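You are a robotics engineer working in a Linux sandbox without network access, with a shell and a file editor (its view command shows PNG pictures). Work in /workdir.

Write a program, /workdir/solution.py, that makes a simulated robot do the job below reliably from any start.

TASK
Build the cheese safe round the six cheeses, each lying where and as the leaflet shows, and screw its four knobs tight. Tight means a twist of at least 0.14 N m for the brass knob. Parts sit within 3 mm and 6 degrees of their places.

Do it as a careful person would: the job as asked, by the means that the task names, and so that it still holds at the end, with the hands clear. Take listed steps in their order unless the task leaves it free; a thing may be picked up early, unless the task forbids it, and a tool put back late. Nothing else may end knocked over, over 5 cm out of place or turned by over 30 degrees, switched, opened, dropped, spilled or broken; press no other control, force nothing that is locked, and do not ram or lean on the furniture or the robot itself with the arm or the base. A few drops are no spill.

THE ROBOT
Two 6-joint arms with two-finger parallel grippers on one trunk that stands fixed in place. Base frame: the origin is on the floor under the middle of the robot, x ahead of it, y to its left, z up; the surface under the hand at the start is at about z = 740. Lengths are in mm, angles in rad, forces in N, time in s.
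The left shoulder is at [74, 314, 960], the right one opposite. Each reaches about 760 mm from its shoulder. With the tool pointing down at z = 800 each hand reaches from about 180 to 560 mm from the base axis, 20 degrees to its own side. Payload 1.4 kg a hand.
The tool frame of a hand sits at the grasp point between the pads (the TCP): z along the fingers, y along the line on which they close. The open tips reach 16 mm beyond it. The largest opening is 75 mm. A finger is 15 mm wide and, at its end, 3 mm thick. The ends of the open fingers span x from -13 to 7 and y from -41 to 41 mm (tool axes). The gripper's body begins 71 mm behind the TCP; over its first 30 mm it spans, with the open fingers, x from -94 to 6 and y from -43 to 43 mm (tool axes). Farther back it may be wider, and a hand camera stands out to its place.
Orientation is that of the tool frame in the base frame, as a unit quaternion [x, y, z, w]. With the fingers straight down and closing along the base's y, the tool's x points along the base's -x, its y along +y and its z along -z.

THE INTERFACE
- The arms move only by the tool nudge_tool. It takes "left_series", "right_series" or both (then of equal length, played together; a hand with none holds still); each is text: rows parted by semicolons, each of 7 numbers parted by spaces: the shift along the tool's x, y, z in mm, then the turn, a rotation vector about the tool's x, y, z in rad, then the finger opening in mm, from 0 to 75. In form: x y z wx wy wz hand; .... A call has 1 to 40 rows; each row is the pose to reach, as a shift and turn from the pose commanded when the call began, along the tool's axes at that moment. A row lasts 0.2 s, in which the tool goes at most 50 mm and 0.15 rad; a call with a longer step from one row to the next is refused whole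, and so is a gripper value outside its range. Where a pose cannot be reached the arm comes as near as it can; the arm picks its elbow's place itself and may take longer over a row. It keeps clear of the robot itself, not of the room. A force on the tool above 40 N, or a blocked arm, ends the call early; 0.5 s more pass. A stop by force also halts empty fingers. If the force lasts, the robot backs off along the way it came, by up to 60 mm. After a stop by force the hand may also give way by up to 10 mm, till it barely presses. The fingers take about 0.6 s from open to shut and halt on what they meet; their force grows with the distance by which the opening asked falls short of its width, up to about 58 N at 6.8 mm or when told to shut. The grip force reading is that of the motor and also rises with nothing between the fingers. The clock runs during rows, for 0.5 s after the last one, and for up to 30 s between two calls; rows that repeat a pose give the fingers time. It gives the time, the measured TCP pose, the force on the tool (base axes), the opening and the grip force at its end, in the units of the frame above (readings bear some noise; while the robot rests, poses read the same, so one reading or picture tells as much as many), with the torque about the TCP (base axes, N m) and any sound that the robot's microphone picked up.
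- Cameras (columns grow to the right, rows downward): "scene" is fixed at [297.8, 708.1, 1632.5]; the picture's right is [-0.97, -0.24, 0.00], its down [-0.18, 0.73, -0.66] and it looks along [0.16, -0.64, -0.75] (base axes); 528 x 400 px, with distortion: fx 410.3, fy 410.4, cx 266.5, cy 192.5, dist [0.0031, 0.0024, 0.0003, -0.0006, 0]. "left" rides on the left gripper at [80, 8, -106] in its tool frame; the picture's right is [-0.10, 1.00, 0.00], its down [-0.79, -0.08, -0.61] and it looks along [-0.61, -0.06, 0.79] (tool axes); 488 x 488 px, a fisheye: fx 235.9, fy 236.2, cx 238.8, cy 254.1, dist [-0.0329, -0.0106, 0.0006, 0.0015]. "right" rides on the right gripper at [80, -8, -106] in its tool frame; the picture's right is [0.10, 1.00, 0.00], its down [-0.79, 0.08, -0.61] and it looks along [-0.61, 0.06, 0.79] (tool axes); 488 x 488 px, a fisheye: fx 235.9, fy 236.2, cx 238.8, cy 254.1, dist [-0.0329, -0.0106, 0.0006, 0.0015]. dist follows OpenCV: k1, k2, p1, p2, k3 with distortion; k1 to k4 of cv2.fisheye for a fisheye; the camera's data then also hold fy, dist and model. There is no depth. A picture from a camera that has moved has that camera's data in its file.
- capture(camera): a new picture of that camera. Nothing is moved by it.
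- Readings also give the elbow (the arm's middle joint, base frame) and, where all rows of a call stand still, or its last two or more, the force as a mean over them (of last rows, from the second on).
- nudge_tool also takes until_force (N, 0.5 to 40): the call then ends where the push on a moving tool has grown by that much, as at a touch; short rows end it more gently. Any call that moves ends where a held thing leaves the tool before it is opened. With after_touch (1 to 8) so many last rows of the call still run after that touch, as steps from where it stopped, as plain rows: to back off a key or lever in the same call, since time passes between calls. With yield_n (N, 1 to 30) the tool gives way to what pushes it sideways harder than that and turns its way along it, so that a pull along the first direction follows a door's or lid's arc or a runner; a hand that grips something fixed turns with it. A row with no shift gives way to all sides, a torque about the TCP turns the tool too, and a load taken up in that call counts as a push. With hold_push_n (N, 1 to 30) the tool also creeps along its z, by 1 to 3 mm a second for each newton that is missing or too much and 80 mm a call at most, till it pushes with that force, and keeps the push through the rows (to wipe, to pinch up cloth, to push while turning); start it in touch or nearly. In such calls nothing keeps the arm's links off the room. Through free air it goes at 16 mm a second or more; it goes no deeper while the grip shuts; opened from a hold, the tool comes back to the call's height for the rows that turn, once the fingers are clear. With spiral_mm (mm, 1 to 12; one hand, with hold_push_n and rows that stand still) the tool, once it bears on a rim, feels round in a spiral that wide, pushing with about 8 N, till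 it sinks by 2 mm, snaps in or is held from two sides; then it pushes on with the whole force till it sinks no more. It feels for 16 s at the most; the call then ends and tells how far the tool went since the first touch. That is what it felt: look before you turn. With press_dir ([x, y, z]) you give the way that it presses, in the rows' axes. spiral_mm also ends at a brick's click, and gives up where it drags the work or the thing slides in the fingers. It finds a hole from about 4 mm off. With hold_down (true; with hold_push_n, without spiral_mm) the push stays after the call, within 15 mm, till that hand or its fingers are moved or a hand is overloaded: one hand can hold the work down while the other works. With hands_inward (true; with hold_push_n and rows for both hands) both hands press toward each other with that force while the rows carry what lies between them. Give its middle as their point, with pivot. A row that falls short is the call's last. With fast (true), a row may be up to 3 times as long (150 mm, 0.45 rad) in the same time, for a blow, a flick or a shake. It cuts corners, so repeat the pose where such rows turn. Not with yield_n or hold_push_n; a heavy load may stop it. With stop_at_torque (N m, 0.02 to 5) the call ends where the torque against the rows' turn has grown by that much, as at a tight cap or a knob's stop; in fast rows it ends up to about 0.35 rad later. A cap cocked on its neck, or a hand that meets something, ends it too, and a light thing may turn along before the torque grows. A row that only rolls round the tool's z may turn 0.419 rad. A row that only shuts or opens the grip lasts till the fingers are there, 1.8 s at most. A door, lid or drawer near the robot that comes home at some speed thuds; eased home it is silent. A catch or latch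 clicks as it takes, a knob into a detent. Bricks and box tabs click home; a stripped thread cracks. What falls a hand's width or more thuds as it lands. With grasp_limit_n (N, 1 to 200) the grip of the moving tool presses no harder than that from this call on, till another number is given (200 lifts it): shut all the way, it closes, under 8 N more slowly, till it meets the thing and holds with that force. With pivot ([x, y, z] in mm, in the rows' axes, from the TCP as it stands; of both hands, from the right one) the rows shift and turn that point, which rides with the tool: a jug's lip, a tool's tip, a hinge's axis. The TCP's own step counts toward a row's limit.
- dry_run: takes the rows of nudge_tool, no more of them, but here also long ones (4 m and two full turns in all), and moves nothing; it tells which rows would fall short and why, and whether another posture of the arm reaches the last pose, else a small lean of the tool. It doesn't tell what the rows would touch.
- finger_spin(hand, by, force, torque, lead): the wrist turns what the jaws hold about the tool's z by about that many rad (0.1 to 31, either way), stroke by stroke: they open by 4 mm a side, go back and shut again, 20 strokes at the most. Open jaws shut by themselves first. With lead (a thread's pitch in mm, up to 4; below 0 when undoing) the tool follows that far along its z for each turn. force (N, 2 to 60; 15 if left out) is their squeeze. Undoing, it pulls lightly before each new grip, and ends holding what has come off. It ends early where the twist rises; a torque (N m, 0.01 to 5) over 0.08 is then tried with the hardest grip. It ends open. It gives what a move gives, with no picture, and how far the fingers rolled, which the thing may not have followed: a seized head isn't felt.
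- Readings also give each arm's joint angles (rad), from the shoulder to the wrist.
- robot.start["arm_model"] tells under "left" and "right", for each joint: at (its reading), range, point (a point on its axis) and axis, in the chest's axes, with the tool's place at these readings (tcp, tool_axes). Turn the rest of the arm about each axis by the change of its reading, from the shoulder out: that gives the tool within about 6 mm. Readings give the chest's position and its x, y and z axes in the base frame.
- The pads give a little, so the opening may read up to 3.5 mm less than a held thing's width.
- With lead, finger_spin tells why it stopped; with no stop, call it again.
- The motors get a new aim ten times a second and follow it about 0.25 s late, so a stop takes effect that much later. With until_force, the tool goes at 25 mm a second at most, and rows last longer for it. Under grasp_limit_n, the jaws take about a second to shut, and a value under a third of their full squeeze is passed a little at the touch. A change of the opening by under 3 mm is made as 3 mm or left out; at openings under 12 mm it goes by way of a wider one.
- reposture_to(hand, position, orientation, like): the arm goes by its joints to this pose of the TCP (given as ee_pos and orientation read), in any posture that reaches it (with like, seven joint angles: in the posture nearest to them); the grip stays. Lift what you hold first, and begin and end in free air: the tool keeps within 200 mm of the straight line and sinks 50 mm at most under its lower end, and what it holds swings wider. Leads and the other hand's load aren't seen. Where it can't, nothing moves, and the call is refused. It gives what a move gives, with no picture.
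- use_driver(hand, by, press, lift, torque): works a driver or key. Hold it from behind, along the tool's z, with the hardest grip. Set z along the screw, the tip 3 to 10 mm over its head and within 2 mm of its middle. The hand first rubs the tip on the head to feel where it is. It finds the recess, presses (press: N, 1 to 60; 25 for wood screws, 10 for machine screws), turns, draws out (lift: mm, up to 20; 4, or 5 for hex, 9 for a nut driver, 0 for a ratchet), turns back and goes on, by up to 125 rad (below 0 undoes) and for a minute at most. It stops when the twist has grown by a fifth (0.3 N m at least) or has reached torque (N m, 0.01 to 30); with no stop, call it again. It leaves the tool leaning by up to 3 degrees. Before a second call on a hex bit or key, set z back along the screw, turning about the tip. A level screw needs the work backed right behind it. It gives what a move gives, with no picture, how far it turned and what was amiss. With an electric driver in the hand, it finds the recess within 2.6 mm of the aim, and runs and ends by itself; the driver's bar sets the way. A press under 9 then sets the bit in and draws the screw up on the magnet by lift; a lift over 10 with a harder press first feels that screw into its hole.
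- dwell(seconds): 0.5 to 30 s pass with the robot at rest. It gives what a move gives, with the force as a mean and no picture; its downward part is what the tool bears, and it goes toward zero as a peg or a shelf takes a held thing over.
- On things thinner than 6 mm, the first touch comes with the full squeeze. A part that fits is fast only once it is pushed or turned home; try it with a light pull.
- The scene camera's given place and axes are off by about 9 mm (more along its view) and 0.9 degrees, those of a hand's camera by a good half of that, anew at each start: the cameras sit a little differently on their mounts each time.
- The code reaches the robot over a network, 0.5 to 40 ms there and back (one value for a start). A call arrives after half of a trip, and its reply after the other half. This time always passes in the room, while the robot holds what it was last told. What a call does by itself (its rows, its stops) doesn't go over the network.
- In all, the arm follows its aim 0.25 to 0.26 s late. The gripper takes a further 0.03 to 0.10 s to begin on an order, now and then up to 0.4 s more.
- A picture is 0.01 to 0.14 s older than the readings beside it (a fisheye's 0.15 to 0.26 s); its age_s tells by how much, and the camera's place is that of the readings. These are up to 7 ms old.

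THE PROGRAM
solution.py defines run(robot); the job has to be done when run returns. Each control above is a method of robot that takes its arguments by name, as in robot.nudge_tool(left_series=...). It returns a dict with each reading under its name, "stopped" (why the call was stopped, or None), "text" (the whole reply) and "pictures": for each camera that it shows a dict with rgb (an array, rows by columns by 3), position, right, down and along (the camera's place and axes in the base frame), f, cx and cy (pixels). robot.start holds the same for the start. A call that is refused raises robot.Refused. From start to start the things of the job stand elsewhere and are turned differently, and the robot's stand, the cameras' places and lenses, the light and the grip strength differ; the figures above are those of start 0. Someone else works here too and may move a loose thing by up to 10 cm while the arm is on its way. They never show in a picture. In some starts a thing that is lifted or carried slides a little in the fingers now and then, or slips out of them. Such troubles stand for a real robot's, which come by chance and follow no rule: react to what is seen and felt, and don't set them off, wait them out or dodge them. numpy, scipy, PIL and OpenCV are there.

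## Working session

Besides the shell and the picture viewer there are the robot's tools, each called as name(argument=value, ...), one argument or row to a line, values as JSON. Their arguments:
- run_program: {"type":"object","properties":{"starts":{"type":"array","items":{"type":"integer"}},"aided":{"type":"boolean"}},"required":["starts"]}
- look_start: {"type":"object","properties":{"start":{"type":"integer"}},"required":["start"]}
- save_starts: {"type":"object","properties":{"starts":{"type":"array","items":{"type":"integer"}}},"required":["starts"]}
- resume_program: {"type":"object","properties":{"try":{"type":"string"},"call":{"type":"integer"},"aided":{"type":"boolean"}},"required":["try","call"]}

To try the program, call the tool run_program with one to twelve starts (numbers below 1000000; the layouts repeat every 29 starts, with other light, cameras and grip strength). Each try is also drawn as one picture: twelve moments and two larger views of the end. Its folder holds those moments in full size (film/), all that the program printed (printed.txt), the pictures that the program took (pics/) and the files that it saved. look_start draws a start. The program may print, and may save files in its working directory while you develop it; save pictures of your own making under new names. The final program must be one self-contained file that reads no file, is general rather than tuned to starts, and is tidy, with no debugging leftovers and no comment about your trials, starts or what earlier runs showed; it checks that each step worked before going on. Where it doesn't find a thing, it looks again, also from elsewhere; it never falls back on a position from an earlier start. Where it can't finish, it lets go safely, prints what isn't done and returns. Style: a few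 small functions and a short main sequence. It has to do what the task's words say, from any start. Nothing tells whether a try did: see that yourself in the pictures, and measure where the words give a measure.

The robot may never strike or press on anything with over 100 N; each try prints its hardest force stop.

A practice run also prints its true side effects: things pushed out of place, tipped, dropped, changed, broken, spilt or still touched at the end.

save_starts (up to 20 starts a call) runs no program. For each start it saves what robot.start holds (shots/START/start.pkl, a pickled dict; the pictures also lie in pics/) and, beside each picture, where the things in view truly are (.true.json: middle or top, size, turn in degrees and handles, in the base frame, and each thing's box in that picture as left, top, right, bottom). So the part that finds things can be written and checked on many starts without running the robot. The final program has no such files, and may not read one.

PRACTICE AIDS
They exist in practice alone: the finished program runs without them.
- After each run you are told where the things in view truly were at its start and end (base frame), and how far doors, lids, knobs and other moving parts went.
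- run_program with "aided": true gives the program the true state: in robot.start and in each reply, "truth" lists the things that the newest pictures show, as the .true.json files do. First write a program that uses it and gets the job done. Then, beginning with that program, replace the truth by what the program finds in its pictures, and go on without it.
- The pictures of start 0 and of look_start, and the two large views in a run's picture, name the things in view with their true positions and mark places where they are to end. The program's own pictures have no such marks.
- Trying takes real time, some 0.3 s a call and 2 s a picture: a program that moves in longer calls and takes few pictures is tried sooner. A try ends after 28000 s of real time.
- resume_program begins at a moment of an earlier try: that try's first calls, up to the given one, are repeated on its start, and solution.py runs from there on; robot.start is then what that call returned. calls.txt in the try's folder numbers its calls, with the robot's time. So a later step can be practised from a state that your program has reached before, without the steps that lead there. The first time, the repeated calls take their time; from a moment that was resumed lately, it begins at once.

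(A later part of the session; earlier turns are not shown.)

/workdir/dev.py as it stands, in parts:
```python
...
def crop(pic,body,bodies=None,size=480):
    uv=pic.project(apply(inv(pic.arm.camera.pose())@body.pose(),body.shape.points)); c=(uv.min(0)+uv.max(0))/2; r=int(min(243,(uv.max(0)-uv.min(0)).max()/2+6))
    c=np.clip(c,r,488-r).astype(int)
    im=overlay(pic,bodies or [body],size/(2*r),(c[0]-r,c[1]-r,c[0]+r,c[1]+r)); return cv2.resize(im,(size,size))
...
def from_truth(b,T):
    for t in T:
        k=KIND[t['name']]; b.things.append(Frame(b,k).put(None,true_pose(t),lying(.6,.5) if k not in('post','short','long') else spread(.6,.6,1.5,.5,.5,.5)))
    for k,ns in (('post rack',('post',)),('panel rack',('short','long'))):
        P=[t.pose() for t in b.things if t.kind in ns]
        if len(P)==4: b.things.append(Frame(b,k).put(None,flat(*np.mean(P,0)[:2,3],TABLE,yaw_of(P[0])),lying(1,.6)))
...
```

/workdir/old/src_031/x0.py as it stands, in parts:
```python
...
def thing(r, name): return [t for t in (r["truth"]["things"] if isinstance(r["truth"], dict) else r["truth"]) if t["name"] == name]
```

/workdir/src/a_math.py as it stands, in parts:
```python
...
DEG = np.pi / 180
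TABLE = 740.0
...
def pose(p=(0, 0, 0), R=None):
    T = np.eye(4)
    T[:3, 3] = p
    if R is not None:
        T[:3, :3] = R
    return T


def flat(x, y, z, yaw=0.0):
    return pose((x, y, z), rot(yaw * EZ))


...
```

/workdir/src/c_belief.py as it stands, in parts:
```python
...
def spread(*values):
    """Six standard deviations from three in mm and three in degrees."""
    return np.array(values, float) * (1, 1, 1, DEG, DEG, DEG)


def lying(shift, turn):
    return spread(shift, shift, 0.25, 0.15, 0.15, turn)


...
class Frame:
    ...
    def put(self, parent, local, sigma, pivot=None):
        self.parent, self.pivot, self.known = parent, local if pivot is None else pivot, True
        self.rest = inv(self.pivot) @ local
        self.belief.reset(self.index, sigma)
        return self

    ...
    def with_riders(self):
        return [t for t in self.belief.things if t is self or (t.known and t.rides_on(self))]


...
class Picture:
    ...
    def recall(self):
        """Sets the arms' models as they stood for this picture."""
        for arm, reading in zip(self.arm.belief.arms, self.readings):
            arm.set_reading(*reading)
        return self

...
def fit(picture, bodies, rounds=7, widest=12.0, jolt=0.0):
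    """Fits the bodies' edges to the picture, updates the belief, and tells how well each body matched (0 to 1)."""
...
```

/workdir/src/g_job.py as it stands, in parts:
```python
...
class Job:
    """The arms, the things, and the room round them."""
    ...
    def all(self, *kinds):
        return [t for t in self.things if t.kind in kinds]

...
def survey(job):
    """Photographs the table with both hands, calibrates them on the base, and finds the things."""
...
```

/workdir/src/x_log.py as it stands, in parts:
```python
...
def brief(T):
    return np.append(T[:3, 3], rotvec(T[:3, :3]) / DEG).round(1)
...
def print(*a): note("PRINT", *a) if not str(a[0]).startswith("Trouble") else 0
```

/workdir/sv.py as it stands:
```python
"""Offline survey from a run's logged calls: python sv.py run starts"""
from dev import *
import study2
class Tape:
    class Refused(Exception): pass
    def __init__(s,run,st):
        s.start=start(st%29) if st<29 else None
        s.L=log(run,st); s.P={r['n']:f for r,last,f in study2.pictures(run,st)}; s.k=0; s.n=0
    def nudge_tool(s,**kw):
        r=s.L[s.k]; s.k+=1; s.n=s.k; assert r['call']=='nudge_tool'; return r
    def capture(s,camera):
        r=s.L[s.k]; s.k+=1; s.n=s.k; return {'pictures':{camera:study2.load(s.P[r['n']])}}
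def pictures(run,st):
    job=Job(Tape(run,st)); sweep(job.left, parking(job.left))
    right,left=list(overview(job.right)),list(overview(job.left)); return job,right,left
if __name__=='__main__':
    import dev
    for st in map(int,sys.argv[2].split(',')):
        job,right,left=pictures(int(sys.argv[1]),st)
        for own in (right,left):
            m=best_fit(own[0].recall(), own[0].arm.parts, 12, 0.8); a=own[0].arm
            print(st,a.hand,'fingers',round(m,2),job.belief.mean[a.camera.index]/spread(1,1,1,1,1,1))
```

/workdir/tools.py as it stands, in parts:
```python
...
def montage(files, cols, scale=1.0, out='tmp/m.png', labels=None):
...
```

```bash
cd /workdir && export OMP_NUM_THREADS=1; grep -h "offers.*rack" runs/036*/notes.txt | sed 's/np.float64//g; s/array//g' | cut -c1-170; cat > z.py <<'E'
from sv import *
import dev
real=dev.try_pose; ims=[]
def tp(thing,T,pictures,sigma):
    m=real(thing,T,pictures,sigma)
    if thing.kind=='panel rack':
        print(brief(T),round(m,2),brief(thing.pose()))
    return m
dev.try_pose=tp
job=Job(Tape(36,13)); 
dev.note=lambda *a:0
P=[]
ov=dev.overview
def o2(arm):
    for p in ov(arm): P.append(p); yield p
dev.overview=o2
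dev.survey(job)
job.rack.put(None,flat(610,180,TABLE,-67*DEG),lying(2,2))
for panel, y in zip(job.all("short") + job.all("long"), (-57, -19, 19, 57)): panel.put(job.rack, flat(0, y, 6), spread(3, 0.5, 0.5, 1, 0.2, 0.3))
for p in P:
    s=fit(p.recall(),job.rack.with_riders())
    if s: print([(t.kind,round(float(v[0]),2),int(v[1])) for t,v in s.items()])
    if job.rack in s and s[job.rack][1]>40: ims.append(crop(p,job.rack,job.rack.with_riders(),380))
montage(ims,4)
E
python z.py 2>&1 | tail -30
```

```text
[  27    50]   offers [('post rack', (0.69), ([486., 243.])), ('post rack', (0.64), ([486., 243.])), ('post rack', (0.51), ([487., 192.]))]
[  27    50]   offers [('panel rack', (0.79), ([621., 241.])), ('panel rack', (0.61), ([621., 242.])), ('panel rack', (0.61), ([623., 262.]))]
[  27    51]   offers [('post rack', (0.71), ([421., 312.])), ('post rack', (0.66), ([421., 312.])), ('post rack', (0.36), ([403., 313.]))]
[  27    51]   offers [('panel rack', (0.78), ([567., 241.])), ('panel rack', (0.63), ([566., 241.])), ('panel rack', (0.6), ([568., 262.]))]
[ 348   656]   offers [('panel rack', (0.23), ([537., 296.])), ('panel rack', (0.21), ([536., 296.])), ('panel rack', (0.22), ([530., 286.]))]
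[ 353   678]   offers [('panel rack', (0.23), ([197.,  13.])), ('panel rack', (0.23), ([196.,  33.])), ('panel rack', (0.23), ([196.,  28.]))]
[ 359   702]   offers [('panel rack', (0.26), ([203.,   8.])), ('panel rack', (0.24), ([200.,  11.])), ('panel rack', (0.23), ([517., 492.]))]
[ 364   720]   offers [('panel rack', (0.3), ([ 198., -565.])), ('panel rack', (0.29), ([ 195., -562.])), ('panel rack', (0.23), ([ 197., -422.]))]
[ 369   737]   offers [('panel rack', (0.29), ([619., 231.])), ('panel rack', (0.29), ([607., 231.])), ('panel rack', (0.26), ([640., 209.]))]
[ 374   753]   offers [('panel rack', (0.27), ([552., 320.])), ('panel rack', (0.25), ([551., 319.])), ('panel rack', (0.24), ([578., 352.]))]
[ 379   772]   offers [('panel rack', (0.2), ([768., 199.])), ('panel rack', (0.18), ([771., 344.])), ('panel rack', (0.17), ([772., 343.]))]
[ 384   791]   offers [('panel rack', (0.23), ([558., 249.])), ('panel rack', (0.22), ([558., 252.])), ('panel rack', (0.19), ([567., 238.]))]
[ 389   807]   offers [('panel rack', (0.26), ([535., 273.])), ('panel rack', (0.25), ([534., 275.])), ('panel rack', (0.23), ([765., 240.]))]
[ 394   821]   offers [('panel rack', (0.31), ([545., 285.])), ('panel rack', (0.28), ([546., 279.])), ('panel rack', (0.27), ([582., 301.]))]
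[ 399   835]   offers [('panel rack', (0.19), ([677., 425.])), ('panel rack', (0.18), ([672., 423.])), ('panel rack', (0.18), ([675., 405.]))]
[ 404   848]   offers [('panel rack', (0.09), ([ 619., -616.])), ('panel rack', (0.09), ([ 623., -619.])), ('panel rack', (0.08), ([ 628., -636.]))]
[ 409   861]   offers [('panel rack', (0.21), ([717.,  37.])), ('panel rack', (0.2), ([645., 189.])), ('panel rack', (0.2), ([651., 131.]))]
[ 413   869]   offers [('panel rack', (0.28), ([641., 385.])), ('panel rack', (0.26), ([643., 384.])), ('panel rack', (0.26), ([542., 294.]))]
[ 418   890]   offers [('panel rack', (0.25), ([197.,  29.])), ('panel rack', (0.23), ([196.,  24.])), ('panel rack', (0.23), ([198.,  10.]))]
[ 424   914]   offers [('panel rack', (0.32), ([198.,  15.])), ('panel rack', (0.24), ([202.,  18.])), ('panel rack', (0.23), ([195., 133.]))]
[ 429   932]   offers [('panel rack', (0.29), ([ 196., -562.])), ('panel rack', (0.28), ([ 196., -558.])), ('panel rack', (0.27), ([ 196., -527.]))]
[ 434   948]   offers [('panel rack', (0.31), ([612., 230.])), ('panel rack', (0.3), ([615., 232.])), ('panel rack', (0.21), ([232., 482.]))]
[ 439   964]   offers [('panel rack', (0.24), ([549., 312.])), ('panel rack', (0.24), ([560., 328.])), ('panel rack', (0.23), ([564., 339.]))]
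[ 444   983]   offers [('panel rack', (0.25), ([558., 299.])), ('panel rack', (0.23), ([560., 301.])), ('panel rack', (0.21), ([635., 340.]))]
[ 449  1001]   offers [('panel rack', (0.22), ([560., 251.])), ('panel rack', (0.22), ([559., 254.])), ('panel rack', (0.18), ([566., 232.]))]
[ 454  1017]   offers [('panel rack', (0.25), ([531., 274.])), ('panel rack', (0.23), ([531., 275.])), ('panel rack', (0.23), ([763., 239.]))]
[ 459  1030]   offers [('panel rack', (0.31), ([544., 284.])), ('panel rack', (0.27), ([542., 283.])), ('panel rack', (0.27), ([586., 275.]))]
[ 464  1043]   offers [('panel rack', (0.19), ([676., 427.])), ('panel rack', (0.19), ([673., 426.])), ('panel rack', (0.17), ([703., 392.]))]
[ 469  1057]   offers [('panel rack', (0.08), ([ 627., -633.])), ('panel rack', (0.07), ([ 632., -613.])), ('panel rack', (0.07), ([ 626., -632.]))]
[ 474  1069]   offers [('panel rack', (0.2), ([729.,  34.])), ('panel rack', (0.2), ([725.,  38.])), ('panel rack', (0.19), ([684.,  92.]))]
[ 478  1078]   offers [('panel rack', (0.29), ([574., 272.])), ('panel rack', (0.27), ([598., 269.])), ('panel rack', (0.27), ([599., 267.]))]
[ 483  1099]   offers [('panel rack', (0.24), ([197.,  27.])), ('panel rack', (0.23), ([196.,  24.])), ('panel rack', (0.22), ([ 196., -185.]))]
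[ 489  1122]   offers [('panel rack', (0.31), ([200.,   6.])), ('panel rack', (0.29), ([201.,   6.])), ('panel rack', (0.23), ([192., 127.]))]
[ 494  1140]   offers [('panel rack', (0.3), ([ 197., -567.])), ('panel rack', (0.29), ([ 197., -565.])), ('panel rack', (0.27), ([ 197., -532.]))]
[ 499  1156]   offers [('panel rack', (0.29), ([611., 232.])), ('panel rack', (0.28), ([610., 233.])), ('panel rack', (0.25), ([637., 209.]))]
[ 504  1172]   offers [('panel rack', (0.25), ([547., 312.])), ('panel rack', (0.24), ([564., 336.])), ('panel rack', (0.24), ([562., 331.]))]
[ 509  1191]   offers [('panel rack', (0.24), ([556., 298.])), ('panel rack', (0.23), ([556., 302.])), ('panel rack', (0.21), ([637., 341.]))]
[ 514  1210]   offers [('panel rack', (0.22), ([558., 251.])), ('panel rack', (0.21), ([562., 248.])), ('panel rack', (0.18), ([566., 235.]))]
[ 519  1225]   offers [('panel rack', (0.24), ([533., 274.])), ('panel rack', (0.24), ([531., 274.])), ('panel rack', (0.22), ([765., 240.]))]
[ 524  1238]   offers [('panel rack', (0.33), ([543., 282.])), ('panel rack', (0.29), ([580., 303.])), ('panel rack', (0.29), ([578., 303.]))]
[ 529  1252]   offers [('panel rack', (0.2), ([672., 440.])), ('panel rack', (0.19), ([671., 436.])), ('panel rack', (0.18), ([676., 415.]))]
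[ 534  1265]   offers [('panel rack', (0.08), ([ 628., -635.])), ('panel rack', (0.07), ([ 626., -633.])), ('panel rack', (0.07), ([ 629., -613.]))]
[ 539  1277]   offers [('panel rack', (0.21), ([714.,  43.])), ('panel rack', (0.18), ([657., 125.])), ('panel rack', (0.17), ([654., 129.]))]
[ 543  1285]   offers [('panel rack', (0.19), ([647., 375.])), ('panel rack', (0.19), ([630., 368.])), ('panel rack', (0.19), ([627., 368.]))]
[ 548  1306]   offers [('panel rack', (0.25), ([197.,  28.])), ('panel rack', (0.24), ([197.,  25.])), ('panel rack', (0.23), ([196.,   8.]))]
[ 554  1329]   offers [('panel rack', (0.26), ([201.,  10.])), ('panel rack', (0.24), ([203.,   8.])), ('panel rack', (0.23), ([193., 133.]))]
[ 559  1346]   offers [('panel rack', (0.3), ([ 196., -564.])), ('panel rack', (0.29), ([ 198., -564.])), ('panel rack', (0.27), ([ 197., -525.]))]
[ 564  1363]   offers [('panel rack', (0.31), ([611., 230.])), ('panel rack', (0.3), ([615., 231.])), ('panel rack', (0.22), ([185., 218.]))]
[ 569  1379]   offers [('panel rack', (0.26), ([549., 319.])), ('panel rack', (0.25), ([574., 348.])), ('panel rack', (0.25), ([551., 321.]))]
[ 574  1398]   offers [('panel rack', (0.23), ([557., 296.])), ('panel rack', (0.22), ([559., 297.])), ('panel rack', (0.21), ([764., 200.]))]
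[ 579  1415]   offers [('panel rack', (0.22), ([561., 252.])), ('panel rack', (0.21), ([565., 252.])), ('panel rack', (0.19), ([ 251., -471.]))]
[ 584  1431]   offers [('panel rack', (0.24), ([526., 279.])), ('panel rack', (0.23), ([529., 278.])), ('panel rack', (0.24), ([544., 260.]))]
[ 589  1444]   offers [('panel rack', (0.31), ([544., 279.])), ('panel rack', (0.29), ([546., 290.])), ('panel rack', (0.27), ([584., 275.]))]
[ 594  1457]   offers [('panel rack', (0.19), ([674., 420.])), ('panel rack', (0.18), ([672., 423.])), ('panel rack', (0.17), ([682., 339.]))]
[ 599  1471]   offers [('panel rack', (0.08), ([ 627., -635.])), ('panel rack', (0.07), ([ 611., -608.])), ('panel rack', (0.07), ([ 633., -616.]))]
[ 604  1483]   offers [('panel rack', (0.21), ([717.,  37.])), ('panel rack', (0.19), ([655., 131.])), ('panel rack', (0.18), ([654., 130.]))]
[ 608  1491]   offers [('panel rack', (0.19), ([651., 378.])), ('panel rack', (0.19), ([647., 359.])), ('panel rack', (0.19), ([646., 376.]))]
[ 613  1511]   offers [('panel rack', (0.24), ([197.,  28.])), ('panel rack', (0.24), ([197.,   9.])), ('panel rack', (0.23), ([197.,  22.]))]
[ 619  1534]   offers [('panel rack', (0.3), ([197.,   8.])), ('panel rack', (0.29), ([200.,   8.])), ('panel rack', (0.22), ([192., 194.]))]
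[ 624  1552]   offers [('panel rack', (0.31), ([ 196., -563.])), ('panel rack', (0.29), ([ 198., -564.])), ('panel rack', (0.28), ([ 196., -529.]))]
[ 629  1568]   offers [('panel rack', (0.3), ([609., 231.])), ('panel rack', (0.3), ([614., 231.])), ('panel rack', (0.22), ([185., 216.]))]
[ 634  1584]   offers [('panel rack', (0.26), ([553., 322.])), ('panel rack', (0.25), ([549., 316.])), ('panel rack', (0.25), ([575., 342.]))]
[ 639  1602]   offers [('panel rack', (0.23), ([555., 297.])), ('panel rack', (0.22), ([557., 297.])), ('panel rack', (0.18), ([768., 344.]))]
[ 644  1620]   offers [('panel rack', (0.23), ([561., 253.])), ('panel rack', (0.21), ([560., 253.])), ('panel rack', (0.19), ([565., 235.]))]
[ 649  1637]   offers [('panel rack', (0.25), ([533., 273.])), ('panel rack', (0.25), ([530., 274.])), ('panel rack', (0.24), ([763., 241.]))]
[ 654  1649]   offers [('panel rack', (0.3), ([543., 280.])), ('panel rack', (0.29), ([547., 292.])), ('panel rack', (0.25), ([585., 265.]))]
[ 659  1663]   offers [('panel rack', (0.2), ([676., 378.])), ('panel rack', (0.18), ([670., 430.])), ('panel rack', (0.18), ([676., 381.]))]
[ 664  1676]   offers [('panel rack', (0.09), ([ 624., -643.])), ('panel rack', (0.09), ([ 617., -644.])), ('panel rack', (0.08), ([ 632., -635.]))]
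[ 669  1689]   offers [('panel rack', (0.22), ([719.,  38.])), ('panel rack', (0.2), ([555., 459.])), ('panel rack', (0.2), ([560., 461.]))]
[  27    51]   offers [('post rack', (0.73), ([434., 234.])), ('post rack', (0.68), ([434., 234.])), ('post rack', (0.19), ([ 245., -290.]))]
[  27    51]   offers [('panel rack', (0.6), ([605., 207.])), ('panel rack', (0.51), ([610., 178.])), ('panel rack', (0.52), ([605., 205.]))]
[  27    49]   offers [('post rack', (0.72), ([473., 202.])), ('post rack', (0.68), ([474., 202.])), ('post rack', (0.54), ([461., 154.]))]
[  27    49]   offers [('panel rack', (0.82), ([673., 166.])), ('panel rack', (0.62), ([664., 187.])), ('panel rack', (0.58), ([661., 187.]))]
[  27    49]   offers [('post rack', (0.73), ([471., 127.])), ('post rack', (0.67), ([471., 127.])), ('post rack', (0.36), ([479.,  30.]))]
[  27    49]   offers [('panel rack', (0.71), ([648., 175.])), ('panel rack', (0.58), ([647., 197.])), ('panel rack', (0.55), ([644., 177.]))]
[  27    50]   offers [('post rack', (0.74), ([330., 335.])), ('post rack', (0.67), ([330., 335.])), ('post rack', (0.54), ([331., 286.]))]
[  27    50]   offers [('panel rack', (0.81), ([605., 310.])), ('panel rack', (0.68), ([604., 310.])), ('panel rack', (0.63), ([607., 332.]))]
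[606. 182. 740.   0.   0. 112.] 0.43 [601.9 183.9 740.3   0.3   0.2 112.1]
[600. 209. 740.   0.   0. 108.] 0.6 [604.6 207.4 740.1  -0.1   0.2 112. ]
[618. 203. 740.   0.   0.  92.] 0.34 [623.9 203.8 739.9  -0.1   0.4  96.1]
[ 267. -220.  740.    0.    0.   76.] 0.17 [ 266.5 -219.3  740.1   -0.    -0.1   75.6]
[606. 182. 740.   0.   0. -68.] 0.51 [609.6 177.9 740.    0.1   0.1 -67.1]
[600. 209. 740.   0.   0. -72.] 0.52 [604.8 205.  740.1  -0.   -0.1 -68. ]
[618. 203. 740.   0.   0. -88.] 0.34 [619.1 202.7 740.1  -0.3  -0.  -85.1]
[ 267. -220.  740.   -0.   -0. -104.] 0.16 [ 267.  -218.9  740.1    0.1    0.  -105.3]
[600. 209. 740.   0.   0. 108.] 0.6 [604.6 207.4 740.1  -0.1   0.2 112. ]
[('panel rack', 0.81, 178), ('short', 0.75, 98), ('long', 0.69, 91), ('short', 0.76, 71), ('long', 0.61, 94)]
[('panel rack', 0.83, 200), ('short', 0.64, 62), ('long', 0.65, 67), ('short', 0.76, 47), ('long', 0.6, 79)]
[('panel rack', 0.85, 158), ('short', 0.74, 96), ('long', 0.73, 86), ('short', 0.79, 70), ('long', 0.64, 93)]
[('panel rack', 0.84, 165), ('short', 0.68, 111), ('long', 0.5, 58), ('short', 0.62, 75), ('long', 0.61, 46)]
[('panel rack', 0.84, 164), ('short', 0.72, 108), ('long', 0.62, 66), ('short', 0.66, 75), ('long', 0.57, 51)]
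[('short', 0.66, 3)]
[('panel rack', 0.83, 171), ('short', 0.73, 105), ('long', 0.78, 108), ('short', 0.73, 64), ('long', 0.78, 69)]
[('panel rack', 0.75, 175), ('short', 0.75, 96), ('long', 0.8, 89), ('short', 0.79, 78), ('long', 0.76, 96)]
[('panel rack', 0.85, 109), ('short', 0.73, 69), ('long', 0.63, 14), ('short', 0.75, 31)]
[('panel rack', 0.81, 118), ('short', 0.73, 30), ('long', 0.76, 40), ('short', 0.74, 35), ('long', 0.64, 30)]
[('panel rack', 0.79, 196), ('short', 0.74, 127), ('long', 0.81, 87), ('short', 0.78, 85), ('long', 0.76, 66)]
[('panel rack', 0.72, 221), ('short', 0.64, 142), ('long', 0.71, 57), ('short', 0.73, 119), ('long', 0.83, 55)]
```

View /workdir/tmp/m.png

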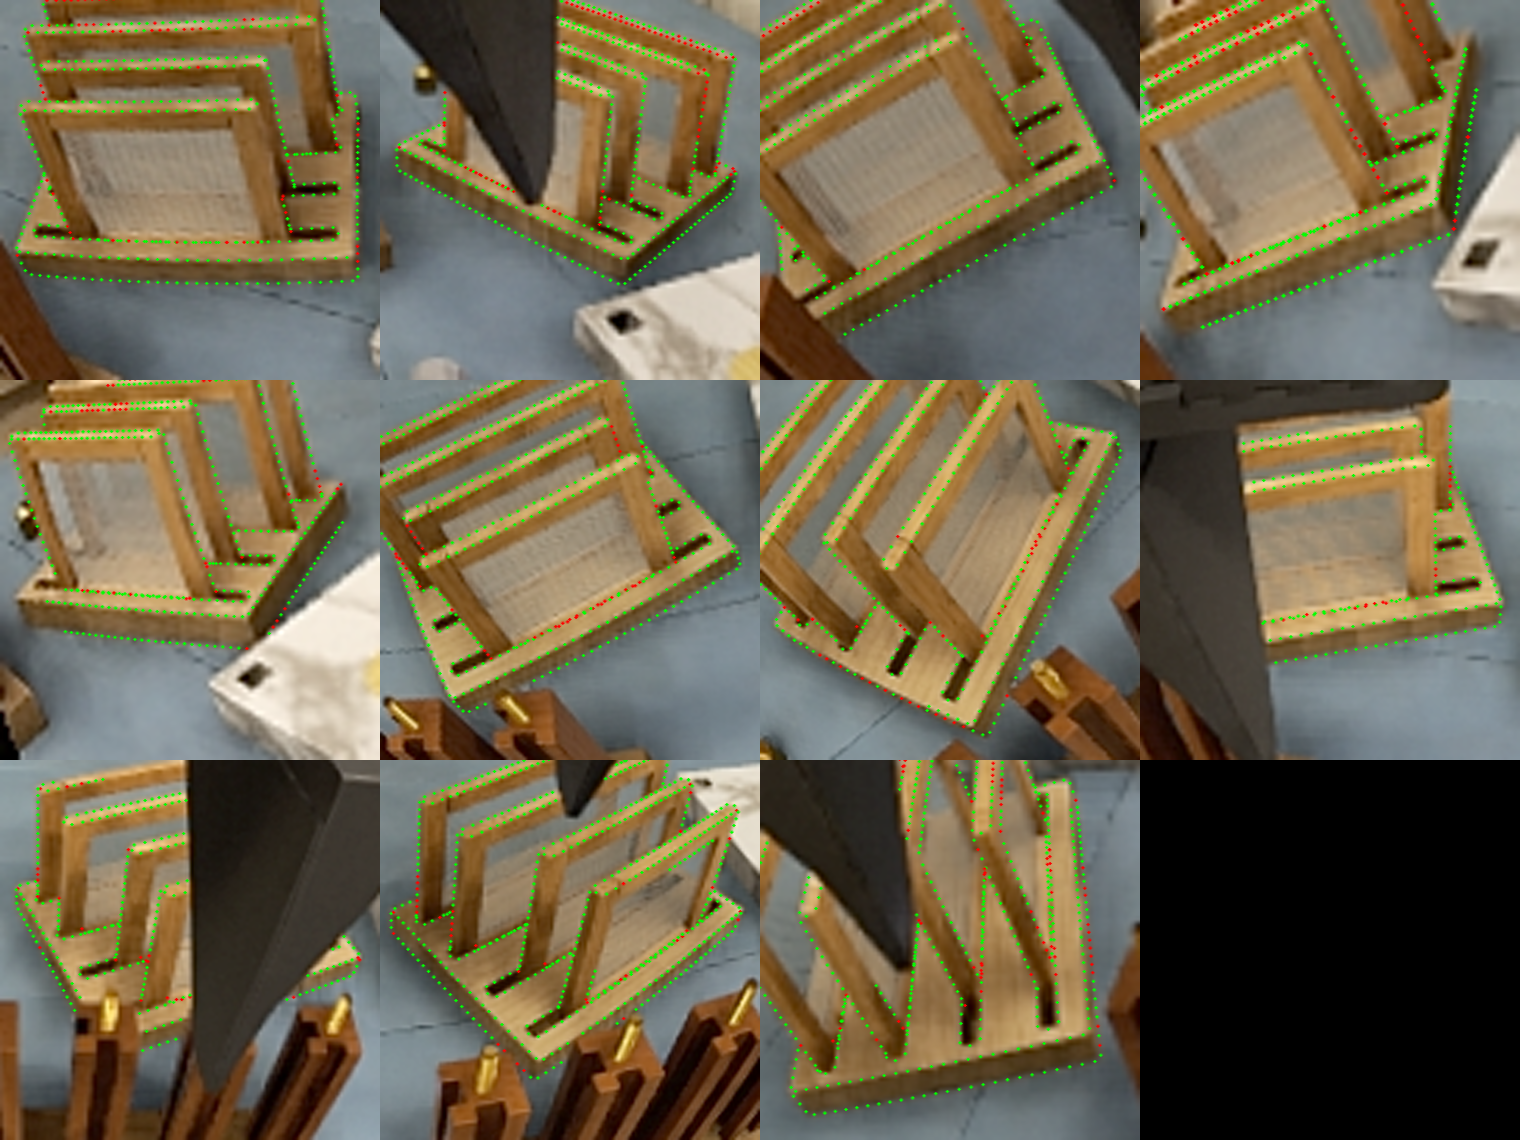

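```bash
cd /workdir && ls && wc -l src/*.py && cat src/a_*.py src/b_*.py
```

```text
ba.py
boot.py
build.sh
det.py
dev.py
dev0.py
dims.py
ed.py
ev.py
fake.py
fit2.py
fit3.py
fit4.py
fit5.py
fitarm.py
go.sh
kin.py
lay.py
ms.py
old
pics
rep.sh
rp.py
runs
shots
solution.py
src
start0
study.py
study2.py
sv.py
tmp
tools.py
z.py
   145 src/a_math.py
   199 src/b_shapes.py
   325 src/c_belief.py
   164 src/d_find.py
   147 src/e_motion.py
   168 src/f_plan.py
   390 src/g_job.py
   475 src/h_main.py
    18 src/x2.py
    65 src/x_log.py
  2096 total
"""Builds the cheese safe with two arms, guided by the hand cameras.

Every part has a model. Its edges are fitted to each picture in one filter, which also learns the errors of the
arms and the camera mounts. Grasps and paths are planned on these models. Lengths are in mm, angles in rad.
"""
import itertools
from collections import namedtuple

import cv2
import numpy as np
from scipy.spatial import ConvexHull
from scipy.spatial.transform import Rotation

EX, EY, EZ = np.eye(3)
DEG = np.pi / 180
TABLE = 740.0


# ---------------------------------------------------------------- poses

def unit(v):
    return v / (np.linalg.norm(v, axis=-1, keepdims=True) + 1e-12)


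def rot(v):
    return cv2.Rodrigues(np.asarray(v, float))[0]


def rotvec(R):
    return Rotation.from_matrix(R).as_rotvec()


def pose(p=(0, 0, 0), R=None):
    T = np.eye(4)
    T[:3, 3] = p
    if R is not None:
        T[:3, :3] = R
    return T


def flat(x, y, z, yaw=0.0):
    return pose((x, y, z), rot(yaw * EZ))


def twist(x):
    return pose(x[:3], rot(x[3:]))


def inv(T):
    return pose(-T[:3, :3].T @ T[:3, 3], T[:3, :3].T)


def apply(T, P):
    return np.asarray(P, float) @ T[:3, :3].T + T[:3, 3]


def shifted(T, by):
    T = T.copy()
    T[..., :3, 3] += by
    return T


def yaw_of(T):
    return np.arctan2(T[1, 0], T[0, 0])


def gap(A, B):
    """The distance and the angle between two poses."""
    return np.linalg.norm(A[:3, 3] - B[:3, 3]), np.arccos(np.clip((np.sum(A[:3, :3] * B[:3, :3]) - 1) / 2, -1, 1))


def between(A, B, part):
    return pose(A[:3, 3] + (B[:3, 3] - A[:3, 3]) * part, rot(rotvec(B[:3, :3] @ A[:3, :3].T) * part) @ A[:3, :3])


# ---------------------------------------------------------------- arm kinematics

SIDE = {"left": 1.0, "right": -1.0}
Q_LOW = np.array([-2.583, -1.536, 0.035, -1.536, 0.035, -2.059])
Q_HIGH = np.array([3.019, 2.059, 3.054, 1.536, 3.107, 2.059])
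UPPER, FORE, FORE_BEND = 264.0, np.hypot(245.0, 60.0), np.arctan2(60.0, 245.0)
DOWN = np.diag([-1.0, 1.0, -1.0])
STIFFNESS = np.array([230, 200, 220, 19, 12, 10])  # of the joints, in N m / rad


def chain(side, q):
    """Joint points, joint axes and tool pose for six joint angles."""
    links = (((60, 300 * side, 960), -side * EZ, q[0]), ((20, 0, 0), EY, q[1]), ((0, 0, 264), EY, q[2] - np.pi / 2),
             ((245, 0, 60), EY, q[3] - np.pi / 2), ((0, 0, -74), side * EX, q[4] - np.pi / 2),
             ((0, 0, 0), side * EZ, q[5]))
    p, R, points, axes = np.zeros(3), np.eye(3), [], []
    for step, axis, angle in links:
        p = p + R @ step
        points.append(p)
        axes.append(R @ axis)
        R = R @ rot(axis * angle)
    return np.array(points), np.array(axes), pose(p + R @ (-44.0, 0, -166.3), R @ DOWN)


def fk(side, q):
    return chain(side, q)[2]


def ik(side, T):
    """Joint angles (elbow up) for one or many tool poses; the arm is straight for those beyond its reach."""
    x, y, z = (T[..., :3, i] for i in range(3))
    wrist = T[..., :3, 3] - 44.0 * x - 166.3 * z - (60, 300 * side, 960)
    turn = np.arctan2(wrist[..., 1], wrist[..., 0])
    ahead, across = (np.stack([np.cos(a), np.sin(a), 0 * a], -1) for a in (turn, turn + np.pi / 2))
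    swing = np.arcsin(np.clip(np.sum(across * z, -1), -1, 1))
    pitch = np.arctan2(-np.sum(ahead * z, -1), -z[..., 2])
    roll = np.arctan2(-np.sum(across * x, -1), np.sum(across * y, -1))
    out, up = np.sum(ahead * wrist, -1) - 20 + 74 * np.sin(pitch), wrist[..., 2] + 74 * np.cos(pitch)
    bend = np.arccos(np.clip((out ** 2 + up ** 2 - UPPER ** 2 - FORE ** 2) / (2 * UPPER * FORE), -1, 1))
    shoulder = np.arctan2(out, up) - np.arctan2(FORE * np.sin(bend), UPPER + FORE * np.cos(bend))
    elbow = bend + FORE_BEND
    return np.stack([-side * turn, shoulder, elbow, pitch - shoulder - elbow + np.pi, side * swing + np.pi / 2,
                     side * roll], -1)


def leeway(q):
    """How far joint angles lie inside their limits; 100 mm short of full stretch counts as 1 rad."""
    spare = (UPPER + FORE) * (1 - np.cos(np.maximum(q[..., 2] - FORE_BEND, 0) / 2))
    return np.minimum(np.minimum(q - Q_LOW, Q_HIGH - q).min(-1), spare / 100)


def motions(points, axes, T):
    """How the tool shifts and turns with each joint."""
    return np.hstack([np.cross(axes, T[:3, 3] - points), axes]).T


def gravity(points, axes, T):
    """The torque of the arm's own weight at each joint (N m)."""
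    centres = np.array([(points[1] + points[2]) / 2, (points[2] + points[3]) / 2, (points[3] + points[4]) / 2,
                        *apply(T, [(-44, 0, -150), (-40, 0, -90)])])
    lever = (centres[None] - points[:, None]) * np.triu(np.ones((6, 6)))[:, 1:, None]
    moment = np.array([1.24, 0.85, 0.46, 0.35, 0.6]) @ lever * 9.81e-3
    return moment[:, 0] * axes[:, 1] - moment[:, 1] * axes[:, 0]


def tool_frame(yaw, tilt=0.0, lean=0.0):
    """Fingers down with the camera behind them as seen along `yaw`, the tips swung ahead and to the left."""
    return rot(yaw * EZ) @ rot(-tilt * EY) @ rot(lean * EX) @ DOWN


# ---------------------------------------------------------------- shapes

# The tone of a top face (log brightness, log red over blue, greenness), then how much each of these varies.
PAINTS = {
    "table": (4.75, -0.25, 0.02, 0.45, 0.12, 0.04), "marble": (5.33, 0.1, 0.02, 0.3, 0.11, 0.04),
    "mat": (5.15, 0.68, 0.21, 0.3, 0.2, 0.07), "hole": (3.9, 0.35, 0.05, 0.6, 0.4, 0.1),
    "pine": (4.85, 0.8, 0.11, 0.42, 0.25, 0.06), "teak": (4.3, 1.2, 0.03, 0.42, 0.33, 0.12),
    "brass": (4.4, 1.2, 0.33, 0.7, 0.4, 0.15), "white": (5.45, 0.13, 0.03, 0.3, 0.13, 0.04),
    "yellow": (5.0, 1.2, 0.39, 0.35, 0.28, 0.08), "orange": (5.05, 1.05, 0.2, 0.35, 0.28, 0.07),
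    "grey": (5.15, 0.09, 0.01, 0.3, 0.11, 0.04), "black": (3.6, 0.2, 0.02, 0.55, 0.25, 0.07),
    "vague": (4.7, 0.2, 0.04, 0.6, 0.5, 0.1)}
PAINT = {name: i for i, name in enumerate(PAINTS)}
TONES = np.array(list(PAINTS.values()))


def rect(a, b, x=0.0, y=0.0):
    return np.array([(-a, -b), (a, -b), (a, b), (-a, b)]) + (x, y)


def disc(r, x=0.0, y=0.0, n=20):
    a = np.arange(n) * 2 * np.pi / n
    return np.column_stack([np.cos(a), np.sin(a)]) * r * (1 + 3.3 / n ** 2) + (x, y)


def rounded(a, r):
    arcs = [k * np.pi / 2 + np.linspace(np.pi, 1.5 * np.pi, 4) for k in range(4)]
    return np.vstack([c + r * np.column_stack([np.cos(t), np.sin(t)]) for c, t in zip(rect(a - r, a - r), arcs)])


class Solid:
    """A body lofted through counter-clockwise outlines at rising heights; one outline alone makes a marking."""

    def __init__(self, paint, *levels, at=np.eye(4)):
        self.paint = PAINT[paint]
        self.rings = apply(at, [np.column_stack([outline, np.full(len(outline), z)]) for z, outline in levels])
        self.up = at[:3, 2]
        corners = self.rings.reshape(-1, 3)
        hull = ConvexHull(corners if len(levels) > 1 else np.vstack([corners, corners - 0.1 * self.up]))
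        self.planes = hull.equations[np.unique(hull.equations.round(3) + 0.0, axis=0, return_index=True)[1]]
        self.centre = (corners.min(0) + corners.max(0)) / 2
        self.radius = np.linalg.norm(corners - self.centre, axis=1).max()

    def edges(self):
        """Start, end, and the normals of the faces on the left and on the right of each edge."""
        ring, after = self.rings, np.roll(self.rings, -1, 1)
        walls = unit(np.cross(after[1:] - ring[:-1], ring[1:] - after[:-1]))
        cap = np.broadcast_to(self.up, ring[:1].shape)
        faces = np.concatenate([-cap, walls, cap])
        around = np.stack([ring, after, faces[1:], faces[:-1]], 2).reshape(-1, 4, 3)
        upward = np.stack([ring[:-1], ring[1:], np.roll(walls, 1, 1), walls], 2).reshape(-1, 4, 3)
        edges = np.concatenate([around, upward])
        return edges[np.sum(np.cross(edges[:, 2], edges[:, 3]) * (edges[:, 1] - edges[:, 0]), 1) > -1e-6]

    def distance(self, P):
        return (P @ self.planes[:, :3].T + self.planes[:, 3]).max(-1)

    def hit(self, origin, rays):
        """How far each ray goes till it meets the body's hull, and the normal there."""
        along = rays @ self.planes[:, :3].T + 1e-12
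        t = -(self.planes[:, :3] @ origin + self.planes[:, 3]) / along
        entry = np.where(along < 0, t, -np.inf)
        near = entry.max(1)
        met = (near > 0) & (near < np.where(along > 0, t, np.inf).min(1))
        return np.where(met, near, np.inf), self.planes[entry.argmax(1), :3]


def prism(paint, outline, low, high):
    return Solid(paint, (low, outline), (high, outline))


class Shape:
    """Solids with points spread along their edges."""

    def __init__(self, solids, step=4.0, sharp=0.8):
        self.solids, rows = solids, []
        for k, solid in enumerate(solids):
            for a, b, left, right in solid.edges():
                length = np.linalg.norm(b - a)
                n = max(int(length / step), int(length > 1.4))
                rows += [(*(a + (b - a) * (i + 0.5) / n), *unit(b - a), *left, *right, k) for i in range(n)]
        rows = np.array(rows)
        for k, solid in enumerate(solids):
            aside = 0.4 * (rows[:, 6:9] - rows[:, 9:12])
            seam = np.minimum(solid.distance(rows[:, :3] + aside), solid.distance(rows[:, :3] - aside)) < 0
            same = [j != k and solids[j].paint == solid.paint for j in rows[:, 12].astype(int)]
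            rows = rows[~(seam & same)]
        self.points, self.along, self.left, self.right = (rows[:, i:i + 3] for i in (0, 3, 6, 9))
        self.solid, self.crease = rows[:, 12].astype(int), np.sum(self.left * self.right, 1) < sharp
        self.paint = np.array([s.paint for s in solids])[self.solid]
        self.low, self.high = self.points.min(0), self.points.max(0)
        cloud = np.vstack([s.rings.reshape(-1, 3) for s in solids] + [self.points])
        self.cloud = cloud[np.unique(cloud // 5, axis=0, return_index=True)[1]]

    def distance(self, P):
        return np.min([s.distance(P) for s in self.solids if len(s.rings) > 1], 0)


CORNERS = rect(100.0, 75.0)
BASE_TOP, POST_HEIGHT, TENON, STUD, ROOF_THICK, PANEL_HEIGHT, SHELF_TOP, KNOB_HEIGHT = 24, 110, 15, 22, 10, 108, 56, 22
RACK_TOP, POST_RACK_TOP = 20, 22


def base_shape(half=120, half_y=95, socket=8.8, mat=24.9, pitch=52.3, cx=100, cy=75, top=BASE_TOP):
    return Shape([prism("marble", rect(half, half_y), 0, top)]
                 + [Solid("hole", (top + 0.1, rect(socket, socket, *c))) for c in rect(cx, cy)]
                 + [Solid("mat", (top + 0.2, disc(mat, x, n=28))) for x in (-pitch, 0, pitch)], 5)


def post_shape(half=13, groove=4.9, floor=6.8, height=POST_HEIGHT, stud=2.9, tip=STUD, tenon=7.5, depth=TENON):
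    a, g, f = half, groove, floor
    blocks = ((-a, -a, f, f), (f, -a, a, -g), (-a, f, -g, a), (g, g, a, a))
    return Shape([prism("teak", [(x, y), (X, y), (X, Y), (x, Y)], 0, height) for x, y, X, Y in blocks]
                 + [prism("teak", rect(tenon, tenon), -depth, 0), prism("brass", disc(stud, n=10), height, height + tip)], 3.5)


def panel_shape(half, bar=13, thick=4, height=PANEL_HEIGHT, stile=14):
    inner = half - stile
    return Shape([prism("pine", rect(stile / 2, thick, s * (half - stile / 2)), 0, height) for s in (-1, 1)]
                 + [prism("pine", rect(inner, thick), z, z + bar) for z in (0, height - bar)]
                 + [prism("vague", rect(inner, 0.3), bar, height - bar)], 5)


def shelf_shape(half=85, half_y=60, slat=6.75, thick=11.6, rail=9.5, drop=11.6, leg=10, top=SHELF_TOP):
    ys = np.linspace(slat - half_y, half_y - slat, 4)
    return Shape([prism("pine", rect(half, slat, 0, y), top - thick, top) for y in ys]
                 + [prism("pine", rect(rail / 2, half_y, s * (half - rail / 2)), top - drop, top) for s in (-1, 1)]
                 + [prism("pine", rect(leg / 2, leg / 2, *c), 0, top - drop)
                    for c in rect(half - leg / 2, half_y - leg / 2)], 5)


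def roof_shape(half=116, half_y=91, thick=ROOF_THICK, hole=4.5, handle=11.8, top=37, bevel=2.6, cx=100, cy=75):
    return Shape([prism("teak", rect(half, half_y), 0, thick),
                  Solid("pine", (thick, disc(handle)), (top - bevel, disc(handle)), (top, disc(handle - bevel)))]
                 + [Solid("hole", (thick + 0.1, disc(hole, *c, n=12))) for c in rect(cx, cy)], 5)


def round_shape(paint, r, height, bevel, drop, foot=3.0):
    return Shape([Solid(paint, (0, disc(r - foot)), (foot, disc(r)), (height - drop, disc(r)),
                        (height, disc(r - bevel)))], 3)


def square_shape(half=23, r=6.5, height=24.3, bevel=3):
    return Shape([Solid("orange", (0, rounded(half - bevel, r - bevel)), (bevel, rounded(half, r)),
                        (height - bevel, rounded(half, r)), (height, rounded(half - bevel, r - bevel)))], 3)


def pyramid_shape(half=23.1, r=6.1, top=12, height=37.3, skirt=11.4, r2=3.1):
    return Shape([Solid("grey", (0, rounded(half, r)), (skirt, rounded(half, r)), (height, rounded(top, r2)))], 3, 0.94)


def heart_shape(half=24.8, long=45, height=24):
    t = -np.arange(32) * np.pi / 16
    y = 13 * np.cos(t) - 5 * np.cos(2 * t) - 2 * np.cos(3 * t) - np.cos(4 * t)
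    outline = np.column_stack([half * np.sin(t) ** 3, (y + 2.54) * long / 28.92])
    return Shape([prism("white", outline, 0, height)], 3)


def log_shape(r=16, half=36, height=29, bevel=2.7, mid=13):
    def section(radius):
        return np.clip(disc(radius, 0, mid, 14), (-99, 0), (99, height - r + radius))
    return Shape([Solid("grey", (-half, section(r - bevel)), (bevel - half, section(r)), (half - bevel, section(r)),
                        (half, section(r - bevel)), at=pose(R=rot(np.pi / 2 * EX)))], 3)


def post_rack_shape(half=100, half_y=28, top=POST_RACK_TOP, socket=8.8):
    return Shape([prism("pine", rect(half, half_y), 0, top)]
                 + [Solid("hole", (top + 0.1, rect(socket, socket, x))) for x in (-75, -25, 25, 75)], 5)


def panel_rack_shape(half=102.5, half_y=76, top=RACK_TOP, slot=94.6, wide=5):
    return Shape([prism("pine", rect(half, half_y), 0, top)]
                 + [Solid("hole", (top + 0.1, rect(slot, wide, 0, y))) for y in (-57, -19, 19, 57)], 6)


def finger_shape(side, n0=6.0, f0=-6.9, t0=2.8, n1=6.25, t1=7.55, z1=-11.4, n2=6.45, t2=19.2, z2=-40, slope=0.84, back=0.03, p0=0.15):
    def level(z, near, thick):
        far, pad = f0 - slope * (16 - z), p0 + back * (16 - z)
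        outline = np.array([(far, pad), (near, pad), (near, thick), (far, thick)]) * (1, side)
        return z, outline[::side]
    return Shape([Solid("black", level(z1, n1, t1), level(16, n0, t0)), Solid("black", level(z2, n2, t2), level(z1, n1, t1)),
                  Solid("vague", level(-69, 7, 25), level(-52, 7, 25), level(z2 + 1, n2, t2 - 0.5))], 2.0)


def palm_shape():
    return Shape([prism("vague", rect(51, 45, -44), -90, -63), prism("vague", disc(32, -44, n=10), -200, -90),
                  prism("vague", rect(15, 15, 89), -140, -122), prism("vague", rect(8, 15, 80), -122, -104),
                  prism("vague", rect(47, 5, 35), -140, -120)]
                 + [Solid("vague", (-62.5, rect(51, y, -44))) for y in (10, 28)], 6)


SHAPES = {
    "base": base_shape(), "post": post_shape(), "short": panel_shape(67), "long": panel_shape(92),
    "shelf": shelf_shape(), "roof": roof_shape(), "knob": round_shape("brass", 11, KNOB_HEIGHT, 4, 4, 0.5),
    "white": round_shape("white", 23, 34, 4, 4), "yellow": round_shape("yellow", 23, 26, 4, 4),
    "square": square_shape(), "pyramid": pyramid_shape(), "heart": heart_shape(), "log": log_shape(),
    "post rack": post_rack_shape(), "panel rack": panel_rack_shape(),
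    "finger+": finger_shape(1), "finger-": finger_shape(-1), "palm": palm_shape()}
```

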